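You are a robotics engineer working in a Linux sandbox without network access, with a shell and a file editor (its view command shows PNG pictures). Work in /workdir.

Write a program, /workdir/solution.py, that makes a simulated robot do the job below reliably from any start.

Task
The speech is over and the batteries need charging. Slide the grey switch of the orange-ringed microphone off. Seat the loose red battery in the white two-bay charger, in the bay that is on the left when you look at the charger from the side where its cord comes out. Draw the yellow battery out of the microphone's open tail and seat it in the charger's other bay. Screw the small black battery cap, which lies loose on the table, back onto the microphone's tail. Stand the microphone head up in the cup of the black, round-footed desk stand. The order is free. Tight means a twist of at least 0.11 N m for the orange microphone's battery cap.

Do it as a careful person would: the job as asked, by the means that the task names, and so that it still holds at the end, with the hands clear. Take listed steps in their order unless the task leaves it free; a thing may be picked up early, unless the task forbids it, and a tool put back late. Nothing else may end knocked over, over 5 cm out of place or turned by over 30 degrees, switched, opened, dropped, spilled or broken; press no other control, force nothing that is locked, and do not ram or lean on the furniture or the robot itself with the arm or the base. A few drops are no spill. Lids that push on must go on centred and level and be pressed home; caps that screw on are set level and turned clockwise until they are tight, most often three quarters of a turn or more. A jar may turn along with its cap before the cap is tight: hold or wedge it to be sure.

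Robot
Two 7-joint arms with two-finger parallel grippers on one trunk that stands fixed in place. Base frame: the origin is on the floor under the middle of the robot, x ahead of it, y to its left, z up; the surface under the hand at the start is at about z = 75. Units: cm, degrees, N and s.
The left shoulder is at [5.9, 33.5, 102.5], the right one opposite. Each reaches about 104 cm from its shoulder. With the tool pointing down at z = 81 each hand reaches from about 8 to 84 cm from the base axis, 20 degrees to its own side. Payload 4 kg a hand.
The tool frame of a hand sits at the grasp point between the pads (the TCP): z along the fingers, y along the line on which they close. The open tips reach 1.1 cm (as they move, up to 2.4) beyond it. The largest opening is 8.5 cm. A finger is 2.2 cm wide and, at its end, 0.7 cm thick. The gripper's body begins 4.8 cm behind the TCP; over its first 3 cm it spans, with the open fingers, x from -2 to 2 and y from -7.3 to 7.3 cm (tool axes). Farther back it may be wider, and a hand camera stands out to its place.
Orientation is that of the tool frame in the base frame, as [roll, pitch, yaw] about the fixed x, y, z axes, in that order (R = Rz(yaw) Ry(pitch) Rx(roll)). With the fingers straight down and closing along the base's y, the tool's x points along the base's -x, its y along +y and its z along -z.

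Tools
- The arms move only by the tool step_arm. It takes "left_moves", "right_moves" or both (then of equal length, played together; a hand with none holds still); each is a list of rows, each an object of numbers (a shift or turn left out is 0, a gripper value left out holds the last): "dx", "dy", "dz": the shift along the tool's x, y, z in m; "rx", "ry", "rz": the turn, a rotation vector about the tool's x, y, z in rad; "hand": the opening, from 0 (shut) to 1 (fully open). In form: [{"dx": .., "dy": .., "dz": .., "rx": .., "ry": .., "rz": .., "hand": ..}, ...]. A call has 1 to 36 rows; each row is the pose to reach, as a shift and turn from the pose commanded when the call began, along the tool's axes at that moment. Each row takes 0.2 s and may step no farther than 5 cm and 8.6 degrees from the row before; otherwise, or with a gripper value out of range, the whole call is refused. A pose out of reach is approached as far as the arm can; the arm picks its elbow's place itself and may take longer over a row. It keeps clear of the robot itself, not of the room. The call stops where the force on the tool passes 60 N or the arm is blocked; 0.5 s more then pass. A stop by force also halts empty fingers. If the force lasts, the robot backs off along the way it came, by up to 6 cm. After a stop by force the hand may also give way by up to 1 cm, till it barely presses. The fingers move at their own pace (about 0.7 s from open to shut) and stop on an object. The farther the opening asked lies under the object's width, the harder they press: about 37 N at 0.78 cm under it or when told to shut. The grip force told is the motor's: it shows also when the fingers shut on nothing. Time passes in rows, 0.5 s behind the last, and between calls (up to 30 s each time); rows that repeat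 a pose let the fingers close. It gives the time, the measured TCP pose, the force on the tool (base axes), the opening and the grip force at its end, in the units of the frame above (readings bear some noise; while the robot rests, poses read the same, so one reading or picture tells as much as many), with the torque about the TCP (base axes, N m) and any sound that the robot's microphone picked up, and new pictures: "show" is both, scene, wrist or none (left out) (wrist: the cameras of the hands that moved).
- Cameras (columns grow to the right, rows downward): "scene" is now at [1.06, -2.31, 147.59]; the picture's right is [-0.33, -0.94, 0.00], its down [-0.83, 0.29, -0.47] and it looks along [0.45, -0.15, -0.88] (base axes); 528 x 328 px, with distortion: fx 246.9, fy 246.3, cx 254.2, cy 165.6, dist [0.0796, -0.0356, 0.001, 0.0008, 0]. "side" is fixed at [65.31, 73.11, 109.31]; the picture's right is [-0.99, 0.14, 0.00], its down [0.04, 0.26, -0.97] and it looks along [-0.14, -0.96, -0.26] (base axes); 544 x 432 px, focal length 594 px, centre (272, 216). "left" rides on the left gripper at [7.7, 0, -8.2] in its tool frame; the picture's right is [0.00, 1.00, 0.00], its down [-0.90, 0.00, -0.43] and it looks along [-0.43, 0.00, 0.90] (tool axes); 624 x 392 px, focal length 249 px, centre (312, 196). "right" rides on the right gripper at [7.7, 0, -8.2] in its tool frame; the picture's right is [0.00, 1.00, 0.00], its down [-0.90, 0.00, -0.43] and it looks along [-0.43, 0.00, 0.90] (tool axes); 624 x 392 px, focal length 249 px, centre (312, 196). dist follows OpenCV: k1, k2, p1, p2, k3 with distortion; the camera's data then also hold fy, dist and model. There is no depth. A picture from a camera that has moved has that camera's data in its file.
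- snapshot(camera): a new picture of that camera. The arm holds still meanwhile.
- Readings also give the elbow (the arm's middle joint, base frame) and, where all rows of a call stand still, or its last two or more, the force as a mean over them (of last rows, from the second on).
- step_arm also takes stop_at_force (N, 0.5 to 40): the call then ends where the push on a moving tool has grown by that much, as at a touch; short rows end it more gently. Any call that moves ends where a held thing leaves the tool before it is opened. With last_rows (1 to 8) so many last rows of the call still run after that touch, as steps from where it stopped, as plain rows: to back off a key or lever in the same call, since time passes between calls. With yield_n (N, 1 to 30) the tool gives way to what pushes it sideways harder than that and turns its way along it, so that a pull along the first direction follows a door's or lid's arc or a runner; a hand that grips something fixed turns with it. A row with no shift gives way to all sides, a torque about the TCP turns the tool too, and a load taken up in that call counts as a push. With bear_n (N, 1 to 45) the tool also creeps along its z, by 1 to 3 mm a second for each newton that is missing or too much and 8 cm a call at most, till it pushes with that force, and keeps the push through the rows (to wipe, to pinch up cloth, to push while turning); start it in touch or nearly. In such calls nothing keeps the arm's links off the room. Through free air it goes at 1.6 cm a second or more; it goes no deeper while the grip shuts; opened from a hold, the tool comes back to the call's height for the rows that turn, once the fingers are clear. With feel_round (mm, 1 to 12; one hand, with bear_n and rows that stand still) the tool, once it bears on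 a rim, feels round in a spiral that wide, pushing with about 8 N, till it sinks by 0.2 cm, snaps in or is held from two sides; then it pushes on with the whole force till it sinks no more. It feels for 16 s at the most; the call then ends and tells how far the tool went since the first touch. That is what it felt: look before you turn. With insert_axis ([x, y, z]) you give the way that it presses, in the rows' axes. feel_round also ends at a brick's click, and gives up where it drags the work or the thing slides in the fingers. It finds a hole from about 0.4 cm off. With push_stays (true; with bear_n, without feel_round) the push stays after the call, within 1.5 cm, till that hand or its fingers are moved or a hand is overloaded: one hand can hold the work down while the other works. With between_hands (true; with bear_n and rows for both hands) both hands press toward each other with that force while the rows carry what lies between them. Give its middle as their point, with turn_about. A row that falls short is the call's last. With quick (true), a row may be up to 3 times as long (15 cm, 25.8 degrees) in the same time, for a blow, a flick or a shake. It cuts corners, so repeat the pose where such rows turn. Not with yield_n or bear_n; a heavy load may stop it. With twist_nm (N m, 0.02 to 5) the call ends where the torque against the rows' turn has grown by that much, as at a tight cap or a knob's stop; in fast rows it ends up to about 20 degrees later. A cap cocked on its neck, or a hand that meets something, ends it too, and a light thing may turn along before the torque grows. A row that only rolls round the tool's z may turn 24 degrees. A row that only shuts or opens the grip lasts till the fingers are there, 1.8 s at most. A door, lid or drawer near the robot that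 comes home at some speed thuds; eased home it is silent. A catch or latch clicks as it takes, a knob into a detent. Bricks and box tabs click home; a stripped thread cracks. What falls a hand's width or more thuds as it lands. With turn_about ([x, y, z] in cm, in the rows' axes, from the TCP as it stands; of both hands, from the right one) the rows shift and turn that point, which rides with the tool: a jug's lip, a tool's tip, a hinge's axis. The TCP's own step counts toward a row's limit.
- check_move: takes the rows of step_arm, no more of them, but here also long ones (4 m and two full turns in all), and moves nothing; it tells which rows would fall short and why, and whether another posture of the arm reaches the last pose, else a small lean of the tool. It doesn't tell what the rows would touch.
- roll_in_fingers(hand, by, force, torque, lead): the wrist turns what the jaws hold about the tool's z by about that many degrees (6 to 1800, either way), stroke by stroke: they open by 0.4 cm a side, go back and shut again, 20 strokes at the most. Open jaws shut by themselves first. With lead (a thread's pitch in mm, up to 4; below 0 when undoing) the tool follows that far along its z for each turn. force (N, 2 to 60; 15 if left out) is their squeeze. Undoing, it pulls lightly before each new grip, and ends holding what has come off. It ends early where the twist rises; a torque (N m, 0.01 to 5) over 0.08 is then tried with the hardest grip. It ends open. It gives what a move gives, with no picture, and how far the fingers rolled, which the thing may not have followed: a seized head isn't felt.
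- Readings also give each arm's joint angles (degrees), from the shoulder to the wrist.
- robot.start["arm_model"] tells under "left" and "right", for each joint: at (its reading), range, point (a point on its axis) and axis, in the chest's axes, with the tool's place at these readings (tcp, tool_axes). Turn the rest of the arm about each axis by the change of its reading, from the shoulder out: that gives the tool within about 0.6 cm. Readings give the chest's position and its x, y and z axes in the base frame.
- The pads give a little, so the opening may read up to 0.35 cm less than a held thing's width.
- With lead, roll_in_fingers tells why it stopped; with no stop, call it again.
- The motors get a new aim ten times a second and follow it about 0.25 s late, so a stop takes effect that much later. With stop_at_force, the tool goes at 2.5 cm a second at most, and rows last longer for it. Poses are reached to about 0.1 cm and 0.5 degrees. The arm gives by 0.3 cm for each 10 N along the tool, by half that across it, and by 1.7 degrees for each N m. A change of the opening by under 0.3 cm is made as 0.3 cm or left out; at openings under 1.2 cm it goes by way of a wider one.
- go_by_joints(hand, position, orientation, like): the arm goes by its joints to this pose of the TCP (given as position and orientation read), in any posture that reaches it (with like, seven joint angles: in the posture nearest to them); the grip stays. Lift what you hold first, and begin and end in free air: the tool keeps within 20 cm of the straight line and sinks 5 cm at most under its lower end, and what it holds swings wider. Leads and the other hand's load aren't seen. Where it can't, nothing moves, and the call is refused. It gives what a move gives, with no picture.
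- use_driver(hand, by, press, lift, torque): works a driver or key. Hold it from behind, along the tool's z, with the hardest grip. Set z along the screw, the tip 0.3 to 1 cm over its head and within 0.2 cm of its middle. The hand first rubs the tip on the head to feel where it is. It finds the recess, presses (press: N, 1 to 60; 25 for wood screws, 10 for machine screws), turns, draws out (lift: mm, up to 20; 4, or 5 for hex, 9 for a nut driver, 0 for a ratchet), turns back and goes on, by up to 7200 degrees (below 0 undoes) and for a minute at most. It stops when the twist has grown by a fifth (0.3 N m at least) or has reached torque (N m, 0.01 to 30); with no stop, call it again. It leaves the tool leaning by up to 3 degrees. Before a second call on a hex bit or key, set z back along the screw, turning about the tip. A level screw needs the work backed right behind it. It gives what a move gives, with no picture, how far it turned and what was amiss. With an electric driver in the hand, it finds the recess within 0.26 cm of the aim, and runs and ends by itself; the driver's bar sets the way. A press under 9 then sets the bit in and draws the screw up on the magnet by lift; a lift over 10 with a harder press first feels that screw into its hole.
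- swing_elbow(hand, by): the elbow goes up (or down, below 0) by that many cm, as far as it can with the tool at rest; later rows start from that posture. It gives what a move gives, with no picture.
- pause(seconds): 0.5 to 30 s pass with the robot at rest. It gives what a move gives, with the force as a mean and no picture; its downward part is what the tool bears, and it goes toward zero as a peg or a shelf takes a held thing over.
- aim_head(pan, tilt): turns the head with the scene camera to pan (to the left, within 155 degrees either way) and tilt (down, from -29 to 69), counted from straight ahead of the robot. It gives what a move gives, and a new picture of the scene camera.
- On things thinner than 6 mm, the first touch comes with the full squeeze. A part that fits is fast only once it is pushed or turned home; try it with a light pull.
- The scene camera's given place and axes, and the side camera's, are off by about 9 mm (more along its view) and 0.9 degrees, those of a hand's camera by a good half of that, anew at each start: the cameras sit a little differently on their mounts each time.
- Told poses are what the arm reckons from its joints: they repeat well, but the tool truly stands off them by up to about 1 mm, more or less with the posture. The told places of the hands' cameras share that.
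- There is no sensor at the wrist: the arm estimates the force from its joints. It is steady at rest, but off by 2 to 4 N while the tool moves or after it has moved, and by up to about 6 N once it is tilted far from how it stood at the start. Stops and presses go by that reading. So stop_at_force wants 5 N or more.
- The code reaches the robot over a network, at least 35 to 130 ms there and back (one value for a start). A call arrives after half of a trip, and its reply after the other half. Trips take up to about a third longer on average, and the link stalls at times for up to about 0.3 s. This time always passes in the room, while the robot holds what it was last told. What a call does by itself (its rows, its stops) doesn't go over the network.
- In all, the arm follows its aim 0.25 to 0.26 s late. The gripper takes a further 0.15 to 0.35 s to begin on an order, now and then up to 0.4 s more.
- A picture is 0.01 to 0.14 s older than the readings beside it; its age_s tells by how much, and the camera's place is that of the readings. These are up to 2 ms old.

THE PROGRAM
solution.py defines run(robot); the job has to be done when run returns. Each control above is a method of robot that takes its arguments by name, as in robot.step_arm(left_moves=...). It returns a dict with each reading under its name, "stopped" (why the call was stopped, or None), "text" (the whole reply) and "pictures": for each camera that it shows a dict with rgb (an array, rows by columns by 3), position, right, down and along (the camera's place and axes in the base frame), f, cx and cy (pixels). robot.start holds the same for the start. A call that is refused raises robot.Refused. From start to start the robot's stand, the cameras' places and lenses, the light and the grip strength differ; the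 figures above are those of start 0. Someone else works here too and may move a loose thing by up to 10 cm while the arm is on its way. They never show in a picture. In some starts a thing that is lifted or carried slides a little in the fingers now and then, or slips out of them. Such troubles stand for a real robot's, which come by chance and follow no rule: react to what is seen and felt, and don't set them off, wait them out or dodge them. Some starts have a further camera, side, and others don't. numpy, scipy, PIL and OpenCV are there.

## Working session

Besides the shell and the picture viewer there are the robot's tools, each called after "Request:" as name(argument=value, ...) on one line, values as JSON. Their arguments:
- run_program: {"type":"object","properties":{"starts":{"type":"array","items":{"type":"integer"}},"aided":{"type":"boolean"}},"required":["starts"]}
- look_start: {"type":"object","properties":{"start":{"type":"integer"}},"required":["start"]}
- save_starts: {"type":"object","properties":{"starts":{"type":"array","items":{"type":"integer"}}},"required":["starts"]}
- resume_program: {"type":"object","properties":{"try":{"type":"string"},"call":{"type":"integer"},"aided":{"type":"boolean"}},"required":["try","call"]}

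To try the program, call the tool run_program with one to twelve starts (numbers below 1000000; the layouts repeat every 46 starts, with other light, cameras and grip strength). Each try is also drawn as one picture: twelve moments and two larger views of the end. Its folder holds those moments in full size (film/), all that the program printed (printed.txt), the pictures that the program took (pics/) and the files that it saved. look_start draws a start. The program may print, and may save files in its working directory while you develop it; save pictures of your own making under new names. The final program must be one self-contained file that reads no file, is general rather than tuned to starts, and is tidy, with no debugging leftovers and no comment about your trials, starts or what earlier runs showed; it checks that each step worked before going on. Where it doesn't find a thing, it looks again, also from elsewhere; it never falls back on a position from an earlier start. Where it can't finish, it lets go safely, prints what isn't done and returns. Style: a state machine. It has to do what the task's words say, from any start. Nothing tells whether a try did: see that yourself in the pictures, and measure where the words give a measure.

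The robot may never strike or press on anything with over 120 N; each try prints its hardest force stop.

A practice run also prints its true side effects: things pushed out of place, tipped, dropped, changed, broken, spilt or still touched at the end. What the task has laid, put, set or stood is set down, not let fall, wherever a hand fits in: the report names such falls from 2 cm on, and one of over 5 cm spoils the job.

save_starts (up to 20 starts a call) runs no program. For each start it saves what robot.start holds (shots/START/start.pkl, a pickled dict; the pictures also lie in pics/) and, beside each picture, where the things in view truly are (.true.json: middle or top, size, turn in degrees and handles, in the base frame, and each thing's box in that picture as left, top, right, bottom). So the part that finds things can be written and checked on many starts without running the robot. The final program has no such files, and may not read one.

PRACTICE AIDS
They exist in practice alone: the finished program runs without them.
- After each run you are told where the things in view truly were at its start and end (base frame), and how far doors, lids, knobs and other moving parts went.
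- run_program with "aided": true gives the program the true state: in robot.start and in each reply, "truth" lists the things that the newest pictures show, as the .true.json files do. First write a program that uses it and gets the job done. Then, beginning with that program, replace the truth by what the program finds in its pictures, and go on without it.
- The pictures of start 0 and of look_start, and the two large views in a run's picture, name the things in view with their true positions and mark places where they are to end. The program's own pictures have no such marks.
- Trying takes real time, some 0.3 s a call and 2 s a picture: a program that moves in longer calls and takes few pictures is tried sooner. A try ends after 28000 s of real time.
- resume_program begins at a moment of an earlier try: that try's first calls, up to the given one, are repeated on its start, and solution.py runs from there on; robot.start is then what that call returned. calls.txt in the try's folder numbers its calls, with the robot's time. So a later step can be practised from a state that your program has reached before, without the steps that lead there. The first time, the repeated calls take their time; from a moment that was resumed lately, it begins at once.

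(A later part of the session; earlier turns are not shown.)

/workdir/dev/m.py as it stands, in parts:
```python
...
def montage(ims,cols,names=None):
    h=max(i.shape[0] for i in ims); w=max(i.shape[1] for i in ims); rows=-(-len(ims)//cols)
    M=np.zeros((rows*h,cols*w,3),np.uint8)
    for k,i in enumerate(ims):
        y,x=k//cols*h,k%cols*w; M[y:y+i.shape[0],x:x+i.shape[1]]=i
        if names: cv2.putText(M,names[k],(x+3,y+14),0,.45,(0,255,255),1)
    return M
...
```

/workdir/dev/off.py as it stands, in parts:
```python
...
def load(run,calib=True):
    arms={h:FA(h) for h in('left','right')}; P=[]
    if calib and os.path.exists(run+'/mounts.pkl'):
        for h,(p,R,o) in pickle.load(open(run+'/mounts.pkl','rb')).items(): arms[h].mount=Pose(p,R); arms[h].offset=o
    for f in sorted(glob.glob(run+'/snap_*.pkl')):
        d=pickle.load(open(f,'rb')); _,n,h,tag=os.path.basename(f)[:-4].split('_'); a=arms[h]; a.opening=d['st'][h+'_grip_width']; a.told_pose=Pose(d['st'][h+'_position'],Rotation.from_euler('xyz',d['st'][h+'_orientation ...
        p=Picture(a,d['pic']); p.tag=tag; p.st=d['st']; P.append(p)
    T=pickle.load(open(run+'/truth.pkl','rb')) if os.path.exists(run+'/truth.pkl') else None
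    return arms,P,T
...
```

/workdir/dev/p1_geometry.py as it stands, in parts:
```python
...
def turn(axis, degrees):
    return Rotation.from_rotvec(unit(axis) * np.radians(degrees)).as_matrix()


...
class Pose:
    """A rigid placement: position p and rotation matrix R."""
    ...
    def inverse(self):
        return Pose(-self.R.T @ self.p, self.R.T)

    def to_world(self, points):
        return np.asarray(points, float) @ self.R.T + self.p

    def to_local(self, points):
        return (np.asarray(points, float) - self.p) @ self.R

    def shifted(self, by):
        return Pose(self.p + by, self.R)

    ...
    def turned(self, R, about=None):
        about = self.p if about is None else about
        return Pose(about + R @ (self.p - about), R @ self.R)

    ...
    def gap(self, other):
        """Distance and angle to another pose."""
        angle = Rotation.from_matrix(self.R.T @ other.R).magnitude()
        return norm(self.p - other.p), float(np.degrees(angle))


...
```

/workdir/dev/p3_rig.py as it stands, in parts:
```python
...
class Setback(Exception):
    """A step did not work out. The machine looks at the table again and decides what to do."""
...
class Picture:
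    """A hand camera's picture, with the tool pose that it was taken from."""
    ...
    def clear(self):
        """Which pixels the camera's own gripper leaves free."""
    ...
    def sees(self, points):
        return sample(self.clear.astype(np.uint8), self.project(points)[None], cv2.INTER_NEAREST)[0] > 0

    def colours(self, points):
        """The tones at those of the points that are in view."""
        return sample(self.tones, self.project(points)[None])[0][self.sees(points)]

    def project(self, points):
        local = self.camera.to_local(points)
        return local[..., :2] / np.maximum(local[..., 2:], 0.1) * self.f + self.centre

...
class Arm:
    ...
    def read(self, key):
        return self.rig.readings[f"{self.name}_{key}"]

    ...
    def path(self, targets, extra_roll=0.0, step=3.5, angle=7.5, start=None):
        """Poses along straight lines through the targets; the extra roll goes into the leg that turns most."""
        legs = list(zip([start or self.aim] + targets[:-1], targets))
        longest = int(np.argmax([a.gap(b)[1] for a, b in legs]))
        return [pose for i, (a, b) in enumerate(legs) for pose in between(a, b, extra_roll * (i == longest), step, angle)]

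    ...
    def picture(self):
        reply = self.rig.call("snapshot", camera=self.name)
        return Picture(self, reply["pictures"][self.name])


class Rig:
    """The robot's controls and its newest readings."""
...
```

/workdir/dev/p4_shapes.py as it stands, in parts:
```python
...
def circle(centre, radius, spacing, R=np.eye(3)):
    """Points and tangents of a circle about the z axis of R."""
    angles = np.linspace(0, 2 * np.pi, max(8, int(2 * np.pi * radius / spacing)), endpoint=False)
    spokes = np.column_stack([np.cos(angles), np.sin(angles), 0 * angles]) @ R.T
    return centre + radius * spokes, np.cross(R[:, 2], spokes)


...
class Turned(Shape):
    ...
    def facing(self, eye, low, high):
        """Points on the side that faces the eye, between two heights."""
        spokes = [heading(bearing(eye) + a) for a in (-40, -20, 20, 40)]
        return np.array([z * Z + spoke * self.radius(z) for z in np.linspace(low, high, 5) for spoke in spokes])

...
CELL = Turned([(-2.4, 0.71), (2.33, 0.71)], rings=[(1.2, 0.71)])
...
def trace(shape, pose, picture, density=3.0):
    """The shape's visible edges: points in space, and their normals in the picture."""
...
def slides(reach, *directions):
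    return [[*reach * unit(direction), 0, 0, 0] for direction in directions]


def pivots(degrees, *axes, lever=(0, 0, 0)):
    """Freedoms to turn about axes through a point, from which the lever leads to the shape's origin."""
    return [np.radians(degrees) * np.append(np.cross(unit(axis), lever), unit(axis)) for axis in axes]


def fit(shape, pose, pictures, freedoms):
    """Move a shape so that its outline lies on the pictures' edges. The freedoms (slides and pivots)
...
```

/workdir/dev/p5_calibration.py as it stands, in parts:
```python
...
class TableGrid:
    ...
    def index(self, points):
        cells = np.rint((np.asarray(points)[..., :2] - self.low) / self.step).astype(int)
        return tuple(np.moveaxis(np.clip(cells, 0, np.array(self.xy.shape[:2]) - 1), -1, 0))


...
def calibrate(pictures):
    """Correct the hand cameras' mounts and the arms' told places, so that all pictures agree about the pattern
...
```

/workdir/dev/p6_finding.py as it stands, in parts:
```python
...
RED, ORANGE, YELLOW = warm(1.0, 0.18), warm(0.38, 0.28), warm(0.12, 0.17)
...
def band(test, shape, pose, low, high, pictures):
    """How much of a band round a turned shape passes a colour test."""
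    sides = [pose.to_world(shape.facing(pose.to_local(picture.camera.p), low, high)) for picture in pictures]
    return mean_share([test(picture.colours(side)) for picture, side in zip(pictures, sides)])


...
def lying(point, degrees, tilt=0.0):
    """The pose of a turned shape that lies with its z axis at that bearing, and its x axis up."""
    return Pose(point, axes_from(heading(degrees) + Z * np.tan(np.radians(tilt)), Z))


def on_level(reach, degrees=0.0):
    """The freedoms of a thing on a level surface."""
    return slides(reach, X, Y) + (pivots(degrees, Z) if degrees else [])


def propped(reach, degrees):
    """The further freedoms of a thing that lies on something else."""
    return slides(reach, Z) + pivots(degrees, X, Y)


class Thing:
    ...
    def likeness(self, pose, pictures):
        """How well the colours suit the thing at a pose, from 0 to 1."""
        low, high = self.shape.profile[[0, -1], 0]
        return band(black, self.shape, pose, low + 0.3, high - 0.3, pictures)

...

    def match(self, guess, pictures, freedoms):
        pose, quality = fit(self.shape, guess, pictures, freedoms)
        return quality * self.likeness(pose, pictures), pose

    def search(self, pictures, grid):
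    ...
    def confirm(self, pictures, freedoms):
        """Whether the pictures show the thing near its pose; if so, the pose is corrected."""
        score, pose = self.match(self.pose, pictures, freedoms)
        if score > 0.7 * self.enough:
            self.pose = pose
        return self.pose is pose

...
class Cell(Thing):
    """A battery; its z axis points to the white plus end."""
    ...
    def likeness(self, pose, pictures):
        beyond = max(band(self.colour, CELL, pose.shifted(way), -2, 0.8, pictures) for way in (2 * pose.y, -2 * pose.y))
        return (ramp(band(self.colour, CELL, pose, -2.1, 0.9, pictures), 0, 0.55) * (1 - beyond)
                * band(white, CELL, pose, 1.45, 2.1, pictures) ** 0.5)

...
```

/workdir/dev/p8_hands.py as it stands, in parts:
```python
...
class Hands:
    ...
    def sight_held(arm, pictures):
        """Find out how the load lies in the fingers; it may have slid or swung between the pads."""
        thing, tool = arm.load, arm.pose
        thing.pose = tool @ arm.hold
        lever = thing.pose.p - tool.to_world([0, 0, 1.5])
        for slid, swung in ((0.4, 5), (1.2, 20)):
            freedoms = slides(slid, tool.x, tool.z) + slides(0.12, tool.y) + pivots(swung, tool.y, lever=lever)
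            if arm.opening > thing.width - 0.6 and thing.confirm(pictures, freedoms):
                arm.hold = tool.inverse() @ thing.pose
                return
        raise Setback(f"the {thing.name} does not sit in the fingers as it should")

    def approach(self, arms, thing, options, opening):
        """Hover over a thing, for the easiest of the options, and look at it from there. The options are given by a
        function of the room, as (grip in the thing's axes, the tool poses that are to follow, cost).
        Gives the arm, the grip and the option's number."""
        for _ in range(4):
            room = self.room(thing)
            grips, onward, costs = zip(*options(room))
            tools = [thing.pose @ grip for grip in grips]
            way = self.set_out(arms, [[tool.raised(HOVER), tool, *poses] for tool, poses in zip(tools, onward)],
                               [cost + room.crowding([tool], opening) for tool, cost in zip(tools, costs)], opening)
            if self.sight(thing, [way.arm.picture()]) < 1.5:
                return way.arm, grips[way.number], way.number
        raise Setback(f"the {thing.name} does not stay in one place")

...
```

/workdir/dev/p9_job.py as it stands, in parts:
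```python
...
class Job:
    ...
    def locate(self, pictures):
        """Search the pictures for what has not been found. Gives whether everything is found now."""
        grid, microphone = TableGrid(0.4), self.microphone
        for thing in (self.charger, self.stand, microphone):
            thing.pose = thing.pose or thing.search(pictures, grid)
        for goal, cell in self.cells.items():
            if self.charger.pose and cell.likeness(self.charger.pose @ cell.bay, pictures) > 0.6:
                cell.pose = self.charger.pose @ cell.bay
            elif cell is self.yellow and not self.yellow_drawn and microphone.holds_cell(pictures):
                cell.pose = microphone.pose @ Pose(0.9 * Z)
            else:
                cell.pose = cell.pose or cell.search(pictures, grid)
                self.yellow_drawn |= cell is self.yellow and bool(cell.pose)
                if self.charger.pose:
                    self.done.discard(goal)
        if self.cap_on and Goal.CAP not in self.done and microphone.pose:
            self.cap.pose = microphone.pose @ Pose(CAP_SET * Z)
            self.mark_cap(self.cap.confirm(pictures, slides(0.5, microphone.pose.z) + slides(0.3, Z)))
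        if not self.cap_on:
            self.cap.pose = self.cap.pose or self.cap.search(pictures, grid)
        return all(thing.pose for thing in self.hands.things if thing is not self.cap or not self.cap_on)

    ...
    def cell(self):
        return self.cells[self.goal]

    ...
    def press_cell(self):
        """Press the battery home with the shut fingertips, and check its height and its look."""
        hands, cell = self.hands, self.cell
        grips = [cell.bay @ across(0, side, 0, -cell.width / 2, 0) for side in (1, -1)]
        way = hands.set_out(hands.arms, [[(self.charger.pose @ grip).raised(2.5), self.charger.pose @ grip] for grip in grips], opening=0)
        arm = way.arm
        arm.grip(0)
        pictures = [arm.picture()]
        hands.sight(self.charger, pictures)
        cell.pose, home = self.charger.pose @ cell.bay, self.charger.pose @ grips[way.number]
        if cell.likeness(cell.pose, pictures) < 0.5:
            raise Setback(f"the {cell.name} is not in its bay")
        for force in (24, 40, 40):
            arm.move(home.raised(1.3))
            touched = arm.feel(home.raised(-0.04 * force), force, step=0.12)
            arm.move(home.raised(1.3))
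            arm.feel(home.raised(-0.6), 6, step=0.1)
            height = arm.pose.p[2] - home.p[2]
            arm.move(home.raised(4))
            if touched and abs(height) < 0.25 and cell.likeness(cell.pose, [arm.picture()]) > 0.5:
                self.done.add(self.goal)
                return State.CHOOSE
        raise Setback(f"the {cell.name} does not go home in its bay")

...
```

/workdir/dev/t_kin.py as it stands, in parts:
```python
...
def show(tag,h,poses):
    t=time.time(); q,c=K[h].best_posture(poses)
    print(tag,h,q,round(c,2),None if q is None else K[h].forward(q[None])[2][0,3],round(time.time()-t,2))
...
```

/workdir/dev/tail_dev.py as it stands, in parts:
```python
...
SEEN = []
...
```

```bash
        worker.move(over_cap().at(at_height(over_cap().p, CROSSING)), over_cap().raised(HOVER))
        if hands.sight(cap, [worker.picture()]) > 2 or cap.pose.z[2] > -0.9:
            raise Setback("the battery cap is no longer where it was")
        hands.grasp(worker, cap, over_cap())
        above = holding_cap(CAP_SET - 7)
        worker.move(worker.aim.raised(2), step=1.2)
        worker.move(worker.aim.at(at_height(worker.aim.p, above.p[2])), above)
        for gap in (7, 1.6, 1.3):
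            worker.move(holding_cap(CAP_SET - gap))
            pictures = [worker.picture(), holder.picture()]
            hands.sight_held(holder, pictures)
            hands.sight_held(worker, pictures)
        worker.move(holding_cap(CAP_SET - 1.0))
        worker.feel(holding_cap(CAP_SET + 0.6), 6, step=0.1)
        if microphone.pose.to_local((worker.pose @ worker.hold).p)[2] < CAP_SET - 0.35:
            worker.move(holding_cap(CAP_SET - 3))
            raise Setback("the battery cap does not go onto the neck")
        worker.origin = None
        self.mark_cap(True)
        start, axis = worker.aim, microphone.pose
        worker.run([start.turned(turn(axis.z, 7.5 * i), axis.p) for i in range(1, 21)], bear_n=5)
        worker.aim = worker.pose
        worker.let_go()
        worker.busy = True
        return State.TIGHTEN_CAP

    def tighten_cap(self):
        """Turn the cap stroke by stroke until the twist has risen and the gap is closed."""
        hands, cap, microphone, holder = self.hands, self.cap, self.microphone, self.holder
        worker, tight = hands.other(holder), False
        for _ in range(5):
            worker.move(self.on_neck(microphone.pose, CAP_SET - 5, self.yaw), opening=cap.width + 1.6)
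            pictures = [worker.picture(), holder.picture()]
            hands.sight_held(holder, pictures)
            cap.pose = microphone.pose @ Pose(CAP_SET * Z)
            if not cap.confirm(pictures, slides(0.6, cap.pose.z) + slides(0.15, cap.pose.x, cap.pose.y) + pivots(5, cap.pose.x, cap.pose.y)):
                raise Setback("the battery cap is not on the neck")
            sits, cap.pose = microphone.pose.inverse() @ cap.pose, None
            if tight and sits.p[2] > CAP_HOME - 0.2 and angle_between(sits.z, Z) < 4:
                self.done.add(Goal.CAP)
                worker.busy = False
                worker.move(worker.aim.backed(3).shifted(16 * worker.kinematics.outward * Y))
                return State.STAND_MICROPHONE if self.stand.pose else State.RECOVER
            tool = self.on_neck(microphone.pose, sits.p[2], self.yaw)
            worker.move(tool.backed(3))
            if worker.feel(tool, 8) and worker.pose.gap(tool)[0] > 0.5:
                raise Setback("the fingers met something before they were round the battery cap")
            reply = hands.rig.call("roll_in_fingers", hand=worker.name, by=540, force=30, torque=TWIST, lead=3)
            tight = "rose" in (reply["stopped"] or "")
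            worker.aim = worker.pose
            worker.move(worker.aim.backed(4), opening=cap.width + 1.6, step=1)
        raise Setback("the battery cap does not get tight")

    # ------------------------------------------------------------ the stand

    def standing(self, arm):
        """Poses of the microphone in the stand's cup, for several bearings of the hand that holds it."""
        straight = bearing(self.stand.pose.p - arm.kinematics.shoulder)
        neck = self.stand.pose.p + (Stand.FLOOR + 2.65) * Z
        return [Pose(neck, axes_from(Z, -heading(straight + aside))) for aside in (0, 15, -15, 30, -30, 45, -45)]

    def take_microphone(self):
        hands, microphone = self.hands, self.microphone

        def options(room):
            for arm, roll in product(hands.arms, (0, 360, -360)):
                for pose in self.standing(arm)[:3]:
                    stood = pose @ MICROPHONE_GRIP
                    route = room.route(microphone.pose @ MICROPHONE_GRIP, stood, load_bulk(microphone, MICROPHONE_GRIP.inverse()), roll)
                    yield MICROPHONE_GRIP, route + [stood], len(route) / 100

        self.holder, grip, _ = hands.approach(hands.arms, microphone, options, microphone.width + 2.4)
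        hands.grasp(self.holder, microphone, microphone.pose @ grip)
        return State.STAND_MICROPHONE

    def watch_stand(self, watcher):
        """Bring the free hand to where it sees the stand's cup from the side, and look."""
        cup = self.stand.pose.p + Stand.RIM * Z
        carrier = bearing(cup - self.hands.other(watcher).kinematics.shoulder)
        views = [(viewing(cup, carrier - watcher.kinematics.outward * aside, slope, 26), abs(aside - 85) / 40)
                 for aside in (85, 70, 100, 55) for slope in (42, 55)]
        self.hands.set_out([watcher], [[view] for view, _ in views], [cost for _, cost in views], FULL_OPENING)
        return self.hands.sight(self.stand, [watcher.picture()])

    def stand_microphone(self):
        """Turn the microphone head up and lower it into the cup, watched by the free hand."""
        hands, microphone, stand, holder = self.hands, self.microphone, self.stand, self.holder
        watcher, self.goal = hands.other(holder), Goal.STAND
        clear_of_rim = Stand.RIM - Stand.FLOOR + 2
        moved = np.inf
        for _ in range(8):
            if moved > 3:
                if self.watch_stand(watcher) > 3:
                    continue
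                poses, room = self.standing(holder), hands.room(microphone, stand)
                costs = [room.crowding([pose @ holder.hold.inverse()], 6) + i / 8 for i, pose in enumerate(poses)]
                axes = hands.carry(holder, poses, costs).R
            goal = Pose(self.standing(holder)[0].p, axes)
            holder.move((goal @ holder.hold.inverse()).raised(clear_of_rim), step=2)
            pictures = [watcher.picture(), holder.picture()]
            moved = hands.sight(stand, pictures[:1])
            hands.sight_held(holder, pictures)
            goal = Pose(self.standing(holder)[0].p, axes)
            tail = microphone.pose.to_world(-2.65 * Z)
            if norm(flat(tail - goal.p)) < 0.4 and angle_between(microphone.pose.z, Z) < 3:
                holder.move((goal @ holder.hold.inverse()).raised(clear_of_rim - 0.7))
                hands.lower(holder, goal)
                if microphone.pose.p[2] < goal.p[2] + 1:
                    break
                holder.move(holder.aim.raised(max(goal.p[2] + clear_of_rim - microphone.pose.p[2], 1)))
        else:
            raise Setback("the microphone does not go into the stand's cup")
        holder.grip(6)
        holder.let_go(back=6)
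        holder.move(holder.aim.backed(6).raised(8))
        microphone.pose = goal
        if not microphone.confirm([watcher.picture(), holder.picture()], propped(0.6, 4) + on_level(0.3)):
            raise Setback("the microphone does not stand in the cup")
        watcher.move(watcher.aim.backed(8).raised(4))
        self.done.add(Goal.STAND)
        return State.FINISH

    # ------------------------------------------------------------ setbacks and the end

    def free_hands(self):
        """Put back what has been lifted, and let go; the smaller load first."""
        for arm in sorted(self.hands.arms, key=lambda arm: arm.load is self.microphone):
            arm.aim = arm.pose
            if arm.origin and arm.opening > 0.5:
                if not self.hands.other(arm).load:
                    self.hands.park(self.hands.other(arm))
                self.hands.put_down(arm, [arm.origin.turned(turn(Z, degrees)) for degrees in (0, 15, -15)])
            elif arm.aim.p[2] < CROSSING + 8:
                arm.let_go()
            arm.busy, arm.load, arm.origin = False, None, None

    def recover(self):
        self.free_hands()
        return State.LOOK

    def finish(self):
        if Goal.STAND not in self.done:
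            try:
                self.free_hands()
                for arm in self.hands.arms:
                    self.hands.park(arm)
            except Setback as setback:
                print(f"The hands could not be cleared: {setback}.")
        for goal in Goal:
            if goal not in self.done:
                print(f"Not done: {goal.value}.")


def run(robot):
    Job(robot).run()
E
python3 - <<'E'
s=open('p6_finding.py').read()
s=s.replace('''    def match(self, guess''','''    def leeway(self, reach):
        """The freedoms to be a little off its pose, where it rests."""
        return on_level(reach) + slides(0.2, Z)

    def match(self, guess''',1)
s=s.replace('''    def guesses(self, pictures, grid):
        for height, freedoms in ((0, []), (2.2''','''    def leeway(self, reach):
        return on_level(reach, 10) + (propped(0.3, 6) if self.pose.p[2] > TABLE + 1 else [])

    def guesses(self, pictures, grid):
        for height, freedoms in ((0, []), (2.2''')
s=s.replace('''    def guesses(self, pictures, grid):
        spots = patches(ORANGE''','''    def leeway(self, reach):
        return super().leeway(reach) + pivots(4 * reach, Z, lever=-10 * self.pose.z)

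    def holds_cell(self, pictures):
        return bool(self.pose) and band(YELLOW, CELL, self.pose, -1.2, -0.2, pictures) > 0.3

    def guesses(self, pictures, grid):
        spots = patches(ORANGE''')
s=s.replace('''    def guesses(self, pictures, grid):
        yield self.outlined([Pose(Z * (TABLE + 1.8)''','''    def leeway(self, reach):
        return on_level(reach, 10 if abs(self.pose.z[2]) < 0.5 else 0)

    def guesses(self, pictures, grid):
        yield self.outlined([Pose(Z * (TABLE + 1.8)''')
s=s.replace('''    def guesses(self, pictures, grid):
        spots = patches(white''','''    def leeway(self, reach):
        return super().leeway(reach) + pivots(4, Z)

    def guesses(self, pictures, grid):
        spots = patches(white''')
open('p6_finding.py','w').write(s)
s=open('p7_room.py').read()
s=s.replace("FLOOR_PLAN = TableGrid(0.5)\n",'FLOOR_PLAN = TableGrid(0.5)\nPlaced = namedtuple("Placed", "shape pose")\n')
open('p7_room.py','w').write(s)
E
cat > tail_dev.py <<'E'


# ================================================================ development only
import pickle, os, json, time, traceback
np.set_printoptions(precision=2, suppress=True, linewidth=200)
LOG = None
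FITS = []
def log(*a): print(*a, file=LOG, flush=True)
class Recorder:
    """logs + records; replays the first calls of an earlier run"""
    def __init__(s, robot, replay=None, upto=0):
        s.robot, s.k, s.replay, s.upto = robot, 0, replay, upto
        s.Refused = robot.Refused
        s.start = replay[0] if replay else robot.start
        s.out = open('record.pkl', 'wb'); pickle.dump(s.start, s.out)
    def __getattr__(s, control):
        def call(**a):
            s.k += 1
            if s.k <= s.upto:
                name, _, r = s.replay[s.k]
                assert name == control, f'replay diverged at {s.k}: {name} recorded, {control} asked'
            else:
                try: r = getattr(s.robot, control)(**a)
                except s.Refused as e: r = str(e)
            pickle.dump((control, a, r), s.out); s.out.flush()
            if isinstance(r, str): log(f'#{s.k} REFUSED', control, r[:200]); raise s.Refused(r)
            if control == 'check_move':
                if 'fall short' in r['text']: log(f'#{s.k} check', r['text'][:200])
            elif control == 'snapshot':
                r['pictures'][a['camera']]['k'] = s.k
                for t in r.get('truth', []):
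                    if any(n in t['name'] for n in DEV.get('truth', [])): log('   TRUTH', t['name'][-12:], *[t[k] for k in ('centre', 'yaw', 'tilt', 'now') if k in t])
            else:
                hs = [h for h in ('left', 'right') if h + '_moves' in a or a.get('hand') == h] or ['left', 'right']
                extra = [l[:200] for l in r['text'].split('\n') if not l.startswith(('clock', 'left', 'right', 'chest', 'head pan')) and l and l != r['stopped']]
                opts = {k: v for k, v in a.items() if not k.endswith('moves') and k not in ('position', 'orientation', 'like', 'hand')}
                for h in hs: log(f"#{s.k} t={r['clock']:.0f} {control[:4]}", *[f'{k[:4]}={v}' for k, v in opts.items()], h[0].upper(), r[h + '_position'], np.round(r[h + '_orientation']).astype(int).tolist(), f"F={r[h+'_wrist_force']} w={r[h+'_grip_width']} q={np.round(r[h+'_joint angles']).astype(int).tolist()}", (r['stopped'] or '')[:100], *extra)
            return r
        return call
def read_record(run):
    out = []
    with open(run + '/record.pkl', 'rb') as f:
        while True:
            try: out.append(pickle.load(f))
            except Exception: return out
_pinit = Picture.__init__
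def _picture(self, arm, data): _pinit(self, arm, data); self.k = data.get('k', 0)
Picture.__init__ = _picture
def _note(kind, thing, pose, pictures, score):
    ks = [p.k for p in pictures]
    log(f'   {kind} {thing.name} pics {ks if len(ks) < 4 else len(ks)} score {score:.2f}', 'NONE' if pose is None else f'p={pose.p} z={pose.z} x={pose.x}')
    if pose is not None:
        for p in pictures if len(pictures) < 4 else []:
            FITS.append((p.k, thing.name, p.project(trace(thing.shape, pose, p)[0])))
        pickle.dump(FITS, open('fits.pkl', 'wb'))
_match, _search, _confirm, _knob = Thing.match, Thing.search, Thing.confirm, Microphone.knob
SEEN = []
def match(self, *a): r = _match(self, *a); SEEN.append(r); return r
def search(self, pictures, grid): SEEN.clear(); r = _search(self, pictures, grid); _note('search', self, r, pictures, max([s for s, _ in SEEN] + [0])); return r
def confirm(self, pictures, freedoms):
    before = self.pose; r = _confirm(self, pictures, freedoms); _note(f'confirm({r},{np.round(SEEN[-1][1].gap(before), 2)})', self, SEEN[-1][1], pictures, SEEN[-1][0]); return r
def knob(self, pictures): r = _knob(self, pictures); log('   knob', r and np.round(r, 2)); return r
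Thing.match, Thing.search, Thing.confirm, Microphone.knob = match, search, confirm, knob
_held = Hands.sight_held
def held(arm, pictures): _held(arm, pictures); log(f'   hold {arm.name} p={arm.hold.p} z={arm.hold.z}')
Hands.sight_held = staticmethod(held)
_set_out = Hands.set_out
def set_out(self, arms, plans, *a, **k):
    t = time.process_time(); w = _set_out(self, arms, plans, *a, **k)
    if len(plans) > 1: log(f'   way {w.arm.name} no {w.number}/{len(plans)} cost {w.cost:.2f} cpu {time.process_time()-t:.1f}')
    return w
Hands.set_out = set_out
def _wrap(name):
    f = getattr(Job, name)
    def g(self):
        log(f'=== {name} (call {self.hands.rig.robot.k}, cpu {time.process_time():.0f})')
        if DEV.get('stop') == name: return State.FINISH
        try: return f(self)
        except Setback as e:
            log('!!! SETBACK', e)
            if sum(self.setbacks.values()) >= DEV.get('setbacks', 99): raise SystemError('too many setbacks')
            raise
    setattr(Job, name, g)
def main(robot, dev, replay=None, upto=0):
    global LOG, DEV
    DEV = dev; LOG = open('log.txt', 'w')
    if DEV.get('patch'): exec(open(DEV['patch']).read(), globals())
    for st in State:
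        if st is not State.FINISH: _wrap(st.name.lower())
    try: Job(Recorder(robot, replay, upto)).run()
    except Exception: log(traceback.format_exc()); print('EXC', traceback.format_exc()[-300:])
def run(robot):
    dev = json.load(open('/workdir/dev/dev.json'))
    r = dev.get('resume')
    main(robot, dev, read_record('/workdir/runs/' + r[0]) if r else None, r[1] if r else 0)
E
cat > build.py <<'E'
#!/usr/bin/env python3
# build.py            -> final solution.py ; build.py '{json}' -> dev solution.py with logging
import sys,glob,json
parts=[open(f).read().strip('\n') for f in sorted(glob.glob('/workdir/dev/p[0-9]_*.py'))]
src='\n\n\n'.join(parts)+'\n'
if len(sys.argv)>1:
    json.dump(json.loads(sys.argv[1]),open('/workdir/dev/dev.json','w')); src+=open('/workdir/dev/tail_dev.py').read()
compile(src,'solution.py','exec'); open('/workdir/solution.py','w').write(src); print(len(src.split('\n')),'lines')
E
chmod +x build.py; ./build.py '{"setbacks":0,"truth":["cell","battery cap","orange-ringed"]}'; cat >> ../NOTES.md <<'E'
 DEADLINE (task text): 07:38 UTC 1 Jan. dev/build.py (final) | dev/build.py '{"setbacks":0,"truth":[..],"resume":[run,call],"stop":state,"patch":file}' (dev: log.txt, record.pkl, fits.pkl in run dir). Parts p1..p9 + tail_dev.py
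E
```

```text
1888 lines
```

Request:
run_program(starts=[0], aided=true)

```text
start 0: the program ran to its end; ended at 132 s after 64 calls; force stops 0; side effects: cell is still touched; picture: runs/018_start0/film.png
truly, at the start (base frame, cm): orange microphone switch middle [60.0, -16.9, 79.3], slid to 1.0 (shut 0.0, open 1.0); rechargeable cell middle [55.4, 7.5, 75.7], turned -170.0 degrees; right charger bay top [43.0, 11.7, 76.8], turned 90.0 degrees; rechargeable cell middle [60.0, -7.0, 76.6], turned -90.0 degrees; left charger bay top [43.0, 6.3, 76.8], turned 90.0 degrees; orange-ringed microphone middle [60.0, -16.3, 77.1], turned -90.0 degrees; cup of the desk stand top [77.0, 15.0, 77.0], turned 180.0 degrees; reset key middle [41.0, -36.2, 80.8], slid to -0.0 (shut 0.0, open 0.2); timer power switch middle [45.9, -36.6, 77.5], slid to 0.0 (shut 0.0, open 1.2); cell charger middle [43.0, 9.0, 76.5], turned 90.0 degrees; applause cassette middle [48.2, 26.0, 75.6], turned -90.0 degrees; start and stop key middle [41.0, -40.8, 80.8], slid to -0.0 (shut 0.0, open 0.2); pen pot middle [27.0, 32.0, 79.9], turned 180.0 degrees; charger cord middle [28.2, 11.3, 76.5]; rubber stamp middle [61.0, 20.0, 78.8], turned -90.0 degrees; timer plug middle [25.0, -15.0, 79.2], turned 180.0 degrees
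truly, at the end (base frame, cm): rechargeable cell middle [43.1, 11.7, 79.6], turned 90.0 degrees; right charger bay top [43.0, 11.7, 76.8], turned 90.0 degrees; rechargeable cell middle [59.5, -7.0, 76.4], turned -8.0 degrees; left charger bay top [43.0, 6.3, 76.8], turned 90.0 degrees; orange-ringed microphone middle [59.2, -16.3, 77.1], turned -9.0 degrees; cup of the desk stand top [77.0, 15.0, 77.0], turned 180.0 degrees; cell charger middle [43.0, 9.0, 76.5], turned 90.0 degrees; charger cord middle [28.2, 11.3, 76.5]; applause cassette middle [48.2, 26.0, 75.6], turned -90.0 degrees; rubber stamp middle [61.0, 20.0, 78.8], turned -90.0 degrees; charger plug middle [25.0, -5.0, 79.2], turned 180.0 degrees; pen pot middle [27.0, 32.0, 79.9], turned 180.0 degrees; reset key middle [41.0, -36.2, 80.8], slid to -0.0 (shut 0.0, open 0.2); start and stop key middle [41.0, -40.8, 80.8], slid to -0.0 (shut 0.0, open 0.2); ink pad lid middle [52.4, 37.0, 75.5], turned to 175.0 degrees (shut 0.0, open 175.0); voting card middle [44.0, 40.0, 75.2], its own corners [[47.1, 35.9, 75.0], [46.5, 44.4, 75.0], [41.0, 44.0, 75.0], [41.6, 35.6, 75.0]], 100% lying open
truly, parts that move: orange microphone switch slides from 0 (shut) to 10 (open) mm: 10 at the start, -0 to 10 on the way, -0 at the end; reset key slides from 0 (shut) to 2 (open) mm: -0 at the start, -0 to -0 on the way, -0 at the end; timer power switch slides from 0 (shut) to 12 (open) mm: 0 at the start, 0 to 0 on the way, 0 at the end; start and stop key slides from 0 (shut) to 2 (open) mm: -0 at the start, -0 to -0 on the way, -0 at the end; speech length dial turns from 0 (shut) to 180 (open) degrees: 0 at the start, 0 to 0 on the way, 0 at the end; ink pad lid turns from 0 (shut) to 175 (open) degrees: 175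 at the start, 175 to 175 on the way, 175 at the end; ballot box lid turns from 0 (shut) to 105 (open) degrees: -0 at the start, -0 to -0 on the way, -0 at the end
EXC elf, state.name.lower())()
  File "solution.py", line 1873, in g
    if sum(self.setbacks.values()) >= DEV.get('setbacks', 99): raise SystemError('too many setbacks')
                                                               ^^^^^^^^^^^^^^^^^^^^^^^^^^^^^^^^^^^^^^
SystemError: too many setbacks
```

```bash
cd /workdir; cat > dev/lg <<'E'
#!/bin/bash
# lg RUN [from-pattern] : compact log
f=$(ls -d /workdir/runs/$1* | head -1)/log.txt
sed -n "/${2:-.}/,\$p" $f | grep -v 'go_b' | sed 's/stopped: //; s/ q=\[.*\]//; s/the push on the tool grew.*/TOUCH/' | cut -c1-${3:-190} | head -${4:-90}
E
chmod +x dev/lg; dev/lg 018 search | grep -v TRUTH; cat > dev/show.py <<'E'
#!/usr/bin/env python3
# show.py RUN cols scale k[:crop] ... : pictures of a dev run with the fitted outlines
import sys,pickle,glob,cv2,numpy as np
sys.path.insert(0,'/workdir/dev'); from m import montage
run=sorted(glob.glob('/workdir/runs/'+sys.argv[1]+'*'))[0]; cols,sc=int(sys.argv[2]),float(sys.argv[3]); R=[]
with open(run+'/record.pkl','rb') as f:
    while True:
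        try: R.append(pickle.load(f))
        except Exception: break
try: F=pickle.load(open(run+'/fits.pkl','rb'))
except Exception: F=[]
ims=[];names=[]
for a in sys.argv[4:]:
    k=int(a.split(':')[0]); _,arg,r=R[k]; im=cv2.resize(r['pictures'][arg['camera']]['rgb'][:,:,::-1],None,fx=sc,fy=sc,interpolation=cv2.INTER_CUBIC if sc>1 else cv2.INTER_AREA)
    im=(255*(im/255.)**.7).astype(np.uint8)
    for kk,n,px in F:
        if kk==k:
            for x,y in (px+.5)*sc-.5:
                if abs(x)<5000 and abs(y)<5000: cv2.circle(im,(int(round(x)),int(round(y))),0,(0,255,0),-1)
    if ':' in a: x0,y0,x1,y1=[int(int(v)*sc) for v in a.split(':')[1].split(',')]; im=im[y0:y1,x0:x1]
    ims.append(im); names.append(f"{k} {arg['camera']}")
cv2.imwrite('/workdir/out/a.png',montage(ims,cols,names))
E
chmod +x dev/show.py
```

```text
   search charger pics 8 score 0.20 p=[43.07  8.97 75.  ] z=[0. 0. 1.] x=[ 1. -0.  0.]
   search desk stand pics 8 score 0.48 p=[76.99 14.94 75.  ] z=[0. 0. 1.] x=[1. 0. 0.]
   search microphone pics 8 score 0.29 p=[59.99 -6.02 76.56] z=[-0.   -1.    0.05] x=[0.   0.05 1.  ]
   search red battery pics 8 score 0.41 p=[55.44  7.48 75.7 ] z=[ 0.18 -0.98  0.  ] x=[0. 0. 1.]
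   search battery cap pics 8 score 0.50 p=[70.   -2.02 76.8 ] z=[ 0.  0. -1.] x=[1. 0. 0.]
=== choose (call 26, cpu 14)
=== switch_off (call 26, cpu 14)
#30 t=80 step L [59.93, -8.67, 82.8] [-180, -40, -90] F=[1.4, 0.2, -0.3] w=5.83 
   way left no 0/3 cost 0.27 cpu 0.1
   confirm(True,[0.1  0.05]) microphone pics [31] score 0.36 p=[60.05 -6.08 76.61] z=[-0.   -1.    0.05] x=[0.   0.05 1.  ]
#32 t=81 step L [59.99, -8.7, 82.78] [-180, -40, -90] F=[0.9, 0.5, -0.4] w=5.83 
#33 t=86 step stop=8 L [59.98, -8.72, 77.88] [180, -40, -90] F=[1.3, 0.5, 1.1] w=5.83 
#34 t=87 step L [59.98, -8.72, 77.89] [-180, -40, -90] F=[1.1, 0.4, 1.2] w=3.4 
   confirm(True,[0.07 0.07]) microphone pics [35] score 0.23 p=[60.04 -6.04 76.55] z=[-0.   -1.    0.05] x=[0.   0.05 1.  ]
   knob [10.95  1.5 ]
#38 t=93 step R [59.8, -18.23, 85.51] [177, -1, 0] F=[0.5, 0.2, 1.6] w=0.0 
   way right no 0/2 cost 0.24 cpu 0.0
   confirm(True,[0.05 0.02]) microphone pics [39, 40] score 0.28 p=[60.03 -6.01 76.58] z=[-0.   -1.    0.05] x=[0.   0.05 1.  ]
   knob [10.95  1.5 ]
#41 t=94 step R [59.89, -18.31, 83.06] [177, -1, 0] F=[1.0, -0.7, 1.4] w=0.0 
#42 t=98 step stop=6 R [59.91, -18.43, 81.51] [177, -2, 0] F=[0.4, -1.3, 3.0] w=0.0 stopped in row 14 (right hand): the force on the tool changed by as much as was asked; the commanded
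#43 t=98 step R [59.9, -18.42, 81.6] [177, -2, 0] F=[0.2, -1.2, 2.3] w=0.0 
#44 t=102 step stop=14 R [59.97, -16.64, 81.56] [177, -2, 0] F=[-0.5, -5.8, 1.9] w=0.0  heard: click
#45 t=104 step R [59.81, -18.27, 85.64] [177, -2, 0] F=[-0.5, 0.0, 0.3] w=0.0 
   confirm(True,[0.03 0.06]) microphone pics [46, 47] score 0.32 p=[60.03 -6.04 76.57] z=[-0.   -1.    0.05] x=[0.   0.05 1.  ]
   knob [9.9 1.5]
#48 t=105 step R [59.79, -18.23, 97.02] [177, -2, 0] F=[-0.8, -0.2, 0.8] w=0.0 
#50 t=111 step L [59.97, -8.72, 77.87] [-180, -40, -90] F=[1.2, 0.5, 0.6] w=4.64 
#51 t=112 step L [59.96, -6.14, 80.94] [-180, -40, -90] F=[-0.4, -0.1, 0.1] w=4.64 
=== choose (call 51, cpu 14)
=== take_cell (call 51, cpu 14)
#52 t=114 step L [59.99, -6.08, 97.02] [180, -40, -90] F=[0.0, -0.2, 0.4] w=4.64 
#55 t=119 step L [55.44, 7.43, 82.58] [-180, 0, -80] F=[0.0, -0.2, 1.4] w=3.24 
   way left no 0/6 cost 0.29 cpu 0.3
   confirm(True,[0.02 0.32]) red battery pics [56] score 0.45 p=[55.46  7.47 75.7 ] z=[ 0.17 -0.99  0.  ] x=[0. 0. 1.]
#57 t=120 step L [55.42, 7.46, 82.56] [180, 0, -80] F=[0.0, 0.0, 0.9] w=3.24 
#58 t=124 step stop=8 L [55.39, 7.43, 77.56] [-180, 0, -80] F=[0.0, 1.1, 0.8] w=3.24 
#59 t=126 step L [55.38, 7.44, 77.55] [180, 0, -80] F=[-0.5, 1.4, 0.7] w=1.4 
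=== seat_cell (call 59, cpu 15)
#61 t=127 step L [55.39, 7.47, 81.14] [180, 0, -80] F=[-0.6, 0.1, -0.6] w=1.4 
#62 t=131 step L [43.0, 11.71, 82.86] [-180, 0, 180] F=[0.4, 0.4, -0.1] w=1.4 
#63 t=132 step L [43.02, 11.64, 81.49] [-180, 0, 180] F=[0.1, -0.4, 0.1] w=1.4 
   confirm(True,[0.14 0.17]) charger pics [64] score 0.27 p=[43.09  8.99 74.86] z=[0. 0. 1.] x=[-1. -0.  0.]
   confirm(False,[0.07 1.77]) red battery pics [64] score 0.12 p=[43.12 11.64 79.59] z=[-1.    0.01 -0.03] x=[-0.03  0.    1.  ]
   confirm(False,[0.08 1.52]) red battery pics [64] score 0.12 p=[43.12 11.63 79.59] z=[-1.    0.01 -0.03] x=[-0.03  0.    1.  ]
!!! SETBACK the red battery does not sit in the fingers as it should
Traceback (most recent call last):
  File "solution.py", line 1870, in g
    try: return f(self)
                ~^^^^^^
  File "solution.py", line 1499, in seat_cell
```

```bash
cd /workdir; dev/show.py 018 1 2.4 64
```

```text
(no output)
```

View /workdir/out/a.png

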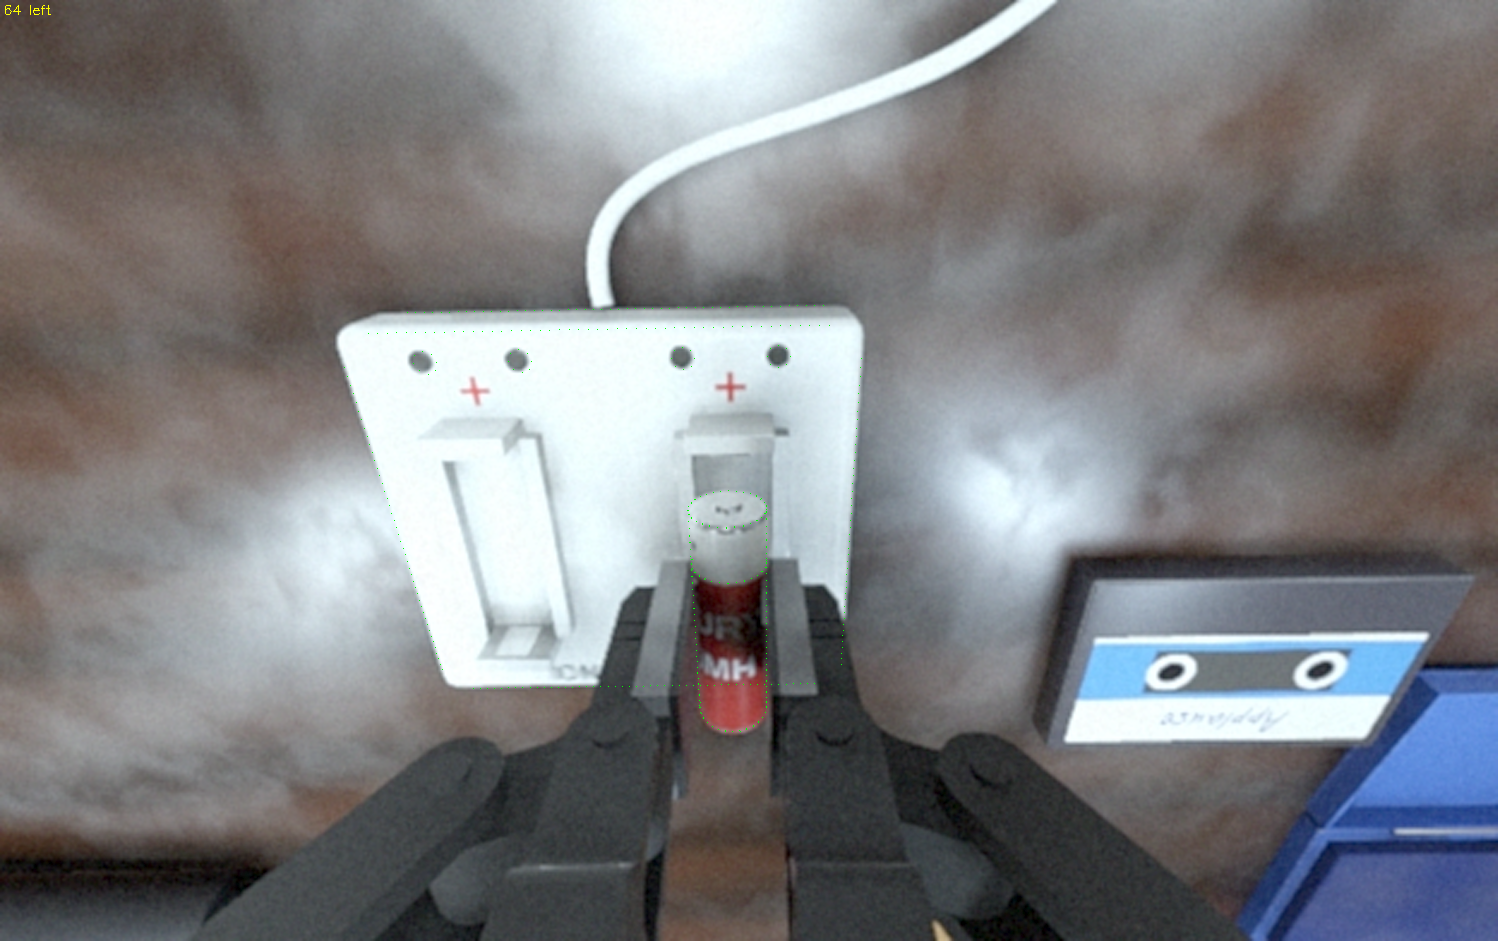

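```bash
cd /workdir; cat > dev/rp.py <<'E'
# offline access to a dev run: pic(k), and replay(run) with the current code
import glob,os,sys,pickle,time
for f in sorted(glob.glob('/workdir/dev/p[0-9]_*.py')): exec(compile(open(f).read(),f,'exec'))
np.set_printoptions(precision=2,suppress=True,linewidth=170)
sys.path.insert(0,'/workdir/dev'); from m import montage
def rundir(r): return sorted(glob.glob('/workdir/runs/'+r+'*'))[0]
def read_record(run):
    out=[]
    with open(run+'/record.pkl','rb') as f:
        while True:
            try: out.append(pickle.load(f))
            except Exception: return out
class Rec:
    def __init__(s,r):
        s.dir=rundir(r); s.R=read_record(s.dir); s.start=s.R[0]; s.rig=Rig(s); s.arms={'left':s.rig.left,'right':s.rig.right}
        s.ks=[k for k,x in enumerate(s.R) if k and x[0]=='snapshot']
        f=s.dir+'/mounts.pkl'
        if not os.path.exists(f):
            calibrate([s.pic(k) for k in s.ks[:8]]); pickle.dump({h:(a.mount.p,a.mount.R,a.offset) for h,a in s.arms.items()},open(f,'wb'))
        for h,(p,R,o) in pickle.load(open(f,'rb')).items(): s.arms[h].mount=Pose(p,R); s.arms[h].offset=o
    def pic(s,k):
        for x in s.R[1:k+1]:
            if isinstance(x[2],dict): s.rig.readings.update(x[2])
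        h=s.R[k][1]['camera']; p=Picture(s.arms[h],s.R[k][2]['pictures'][h]); p.k=k; p.truth=s.R[k][2].get('truth'); return p
def draw(p,items,scale=2,crop=None,gamma=.7):
    im=(255*(cv2.resize(p.rgb,None,fx=scale,fy=scale,interpolation=cv2.INTER_CUBIC)/255.)**gamma).astype(np.uint8); allp=[]
    for sh,pose in items:
        pts,_=trace(sh,pose,p); px=(p.project(pts)+.5)*scale-.5; allp.append(px)
        for (x,y),v in zip(px,p.sees(pts)):
            if abs(x)<5000 and abs(y)<5000: cv2.circle(im,(int(round(x)),int(round(y))),1 if scale>2 else 0,(0,255,0) if v else (255,0,255),-1)
    if crop:
        c=np.vstack(allp); c=((c.min(0)+c.max(0))/2).astype(int); im=cv2.getRectSubPix(im,crop,(float(np.clip(c[0],0,im.shape[1]-1)),float(np.clip(c[1],0,im.shape[0]-1))))
    return im
def save(ims,cols,names=None): cv2.imwrite('/workdir/out/a.png',montage([np.ascontiguousarray(i[:,:,::-1]) if i.ndim==3 else cv2.cvtColor(i,cv2.COLOR_GRAY2BGR) for i in ims],cols,names))
E
cat > /tmp/t1.py <<'E'
exec(open('/workdir/dev/rp.py').read())
r=Rec('018'); p=r.pic(64); c=Cell('r',RED,1); pose=lying([43.12,11.64,79.59],180); t=p.tool
pose,q=fit(CELL,pose,[p],slides(.4,t.x,t.z)+slides(.12,t.y)+pivots(5,t.y)); print(q,c.likeness(pose,[p]),band(RED,CELL,pose,-2.1,.9,[p]),band(white,CELL,pose,1.45,2.1,[p]))
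print(p.colours(pose.to_world(CELL.facing(pose.to_local(p.camera.p),-2.1,2.1)))[::2].T)
print(len(trace(CELL,pose,p)[0]),p.sees(trace(CELL,pose,p)[0]).sum())
E
python3 /tmp/t1.py
```

```text
0.4194671017559736 0.29029852920728777 0.3636363744735718 0.19278818368911743
[[1.48 1.62 0.99 1.28 0.55 0.08 0.37 0.5  1.8  1.41]
 [0.47 0.56 0.61 0.59 0.48 0.01 0.08 0.13 1.96 1.55]
 [0.47 0.58 0.63 0.63 0.52 0.01 0.07 0.11 1.99 1.58]]
128 60
```

```bash
cd /workdir/dev; python3 - <<'E'
s=open('p6_finding.py').read()
s=s.replace('''    def match(self, guess, pictures, freedoms):
        pose, quality = fit(self.shape, guess, pictures, freedoms)
        return quality * self.likeness(pose, pictures), pose
''','''    def match(self, guess, pictures, freedoms, colour_weight=1.0):
        pose, quality = fit(self.shape, guess, pictures, freedoms)
        return quality * self.likeness(pose, pictures) ** colour_weight, pose
''')
s=s.replace('''    def confirm(self, pictures, freedoms):
        """Whether the pictures show the thing near its pose; if so, the pose is corrected."""
        score, pose = self.match(self.pose, pictures, freedoms)
        if score > 0.7 * self.enough:
            self.pose = pose
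        return self.pose is pose
''','''    def confirm(self, pictures, freedoms, guesses=()):
        """Whether the pictures show the thing near its pose, or clearly better near another guess; if so, the pose is
        corrected. Colours count for less here, since a hand close by casts its shadow."""
        matches = [self.match(guess, pictures, freedoms, 0.3) for guess in (self.pose, *guesses)]
        score, pose = max(matches, key=lambda match: match[0] + 0.02 * (match is matches[0]))
        if score > 0.7 * self.enough:
            self.pose = pose
        return self.pose is pose
''')
s=s.replace('''    def leeway(self, reach):
        return on_level(reach, 10) + (propped''','''    def lies_in(self, charger, pictures):
        """Whether its bay shows its colour, with the white end at the plus sign."""
        body, end = (band(lambda colours: self.colour(2.5 * colours), CELL, charger.pose @ self.bay, low, high, pictures)
                     for low, high in ((-2.1, 0.9), (1.5, 2.1)))
        return body - end > 0.3

    def leeway(self, reach):
        return on_level(reach, 10) + (propped''')
open('p6_finding.py','w').write(s)
s=open('p8_hands.py').read()
a=s.index("        lever = thing.pose.p"); b=s.index("    def approach(")
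s=s[:a]+'''        pads = tool.to_world([0, 0, 1.5])
        freedoms = slides(0.4, tool.x, tool.z) + slides(0.12, tool.y) + pivots(5, tool.y, lever=thing.pose.p - pads)
        guesses = [thing.pose.turned(turn(tool.y, swung), pads).shifted(sideways * tool.x - down * Z)
                   for swung, sideways, down in product((0, 9, -9), (0, 0.7, -0.7), (0, 0.7))]
        if arm.opening < thing.width - 0.6 or not thing.confirm(pictures, freedoms, guesses[1:]):
            raise Setback(f"the {thing.name} does not sit in the fingers as it should")
        arm.hold = tool.inverse() @ thing.pose

'''+s[b:]
open('p8_hands.py','w').write(s)
s=open('p9_job.py').read()
s=s.replace('''            if self.charger.pose and cell.likeness(self.charger.pose @ cell.bay, pictures) > 0.6:
                cell.pose = self.charger.pose @ cell.bay
''','''            if self.charger.pose and cell.lies_in(self.charger, pictures):
                cell.pose = self.charger.pose @ cell.bay
                if goal not in self.done:
                    cell.confirm(pictures, on_level(0.8, 15) + propped(0.8, 12))
''')
s=s.replace("if cell.likeness(cell.pose, pictures) < 0.5:","if not cell.lies_in(self.charger, pictures):").replace("cell.likeness(cell.pose, [arm.picture()]) > 0.5:","cell.lies_in(self.charger, [arm.picture()]):")
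open('p9_job.py','w').write(s)
s=open('tail_dev.py').read()
s=s.replace('''def confirm(self, pictures, freedoms):
    before = self.pose; r = _confirm(self, pictures, freedoms); _note(f'confirm({r},{np.round(SEEN[-1][1].gap(before), 2)})', self, SEEN[-1][1], pictures, SEEN[-1][0]); return r''','''def confirm(self, pictures, *a):
    SEEN.clear(); before = self.pose; r = _confirm(self, pictures, *a); sc, pose = [m for m in SEEN if m[1] is self.pose][0] if r else max(SEEN, key=first)
    _note(f'confirm({r},{np.round(pose.gap(before), 2)})', self, pose, pictures, sc); return r''')
s=s.replace("except Exception: log(traceback.format_exc()); print('EXC', traceback.format_exc()[-300:])","except SystemError: print('STOPPED at setback')\n    except Exception: log(traceback.format_exc()); print('EXC', traceback.format_exc()[-300:])")
open('tail_dev.py','w').write(s)
E
./build.py '{"setbacks":0,"truth":["cell","battery cap","orange-ringed"]}'
```

```text
1900 lines
```

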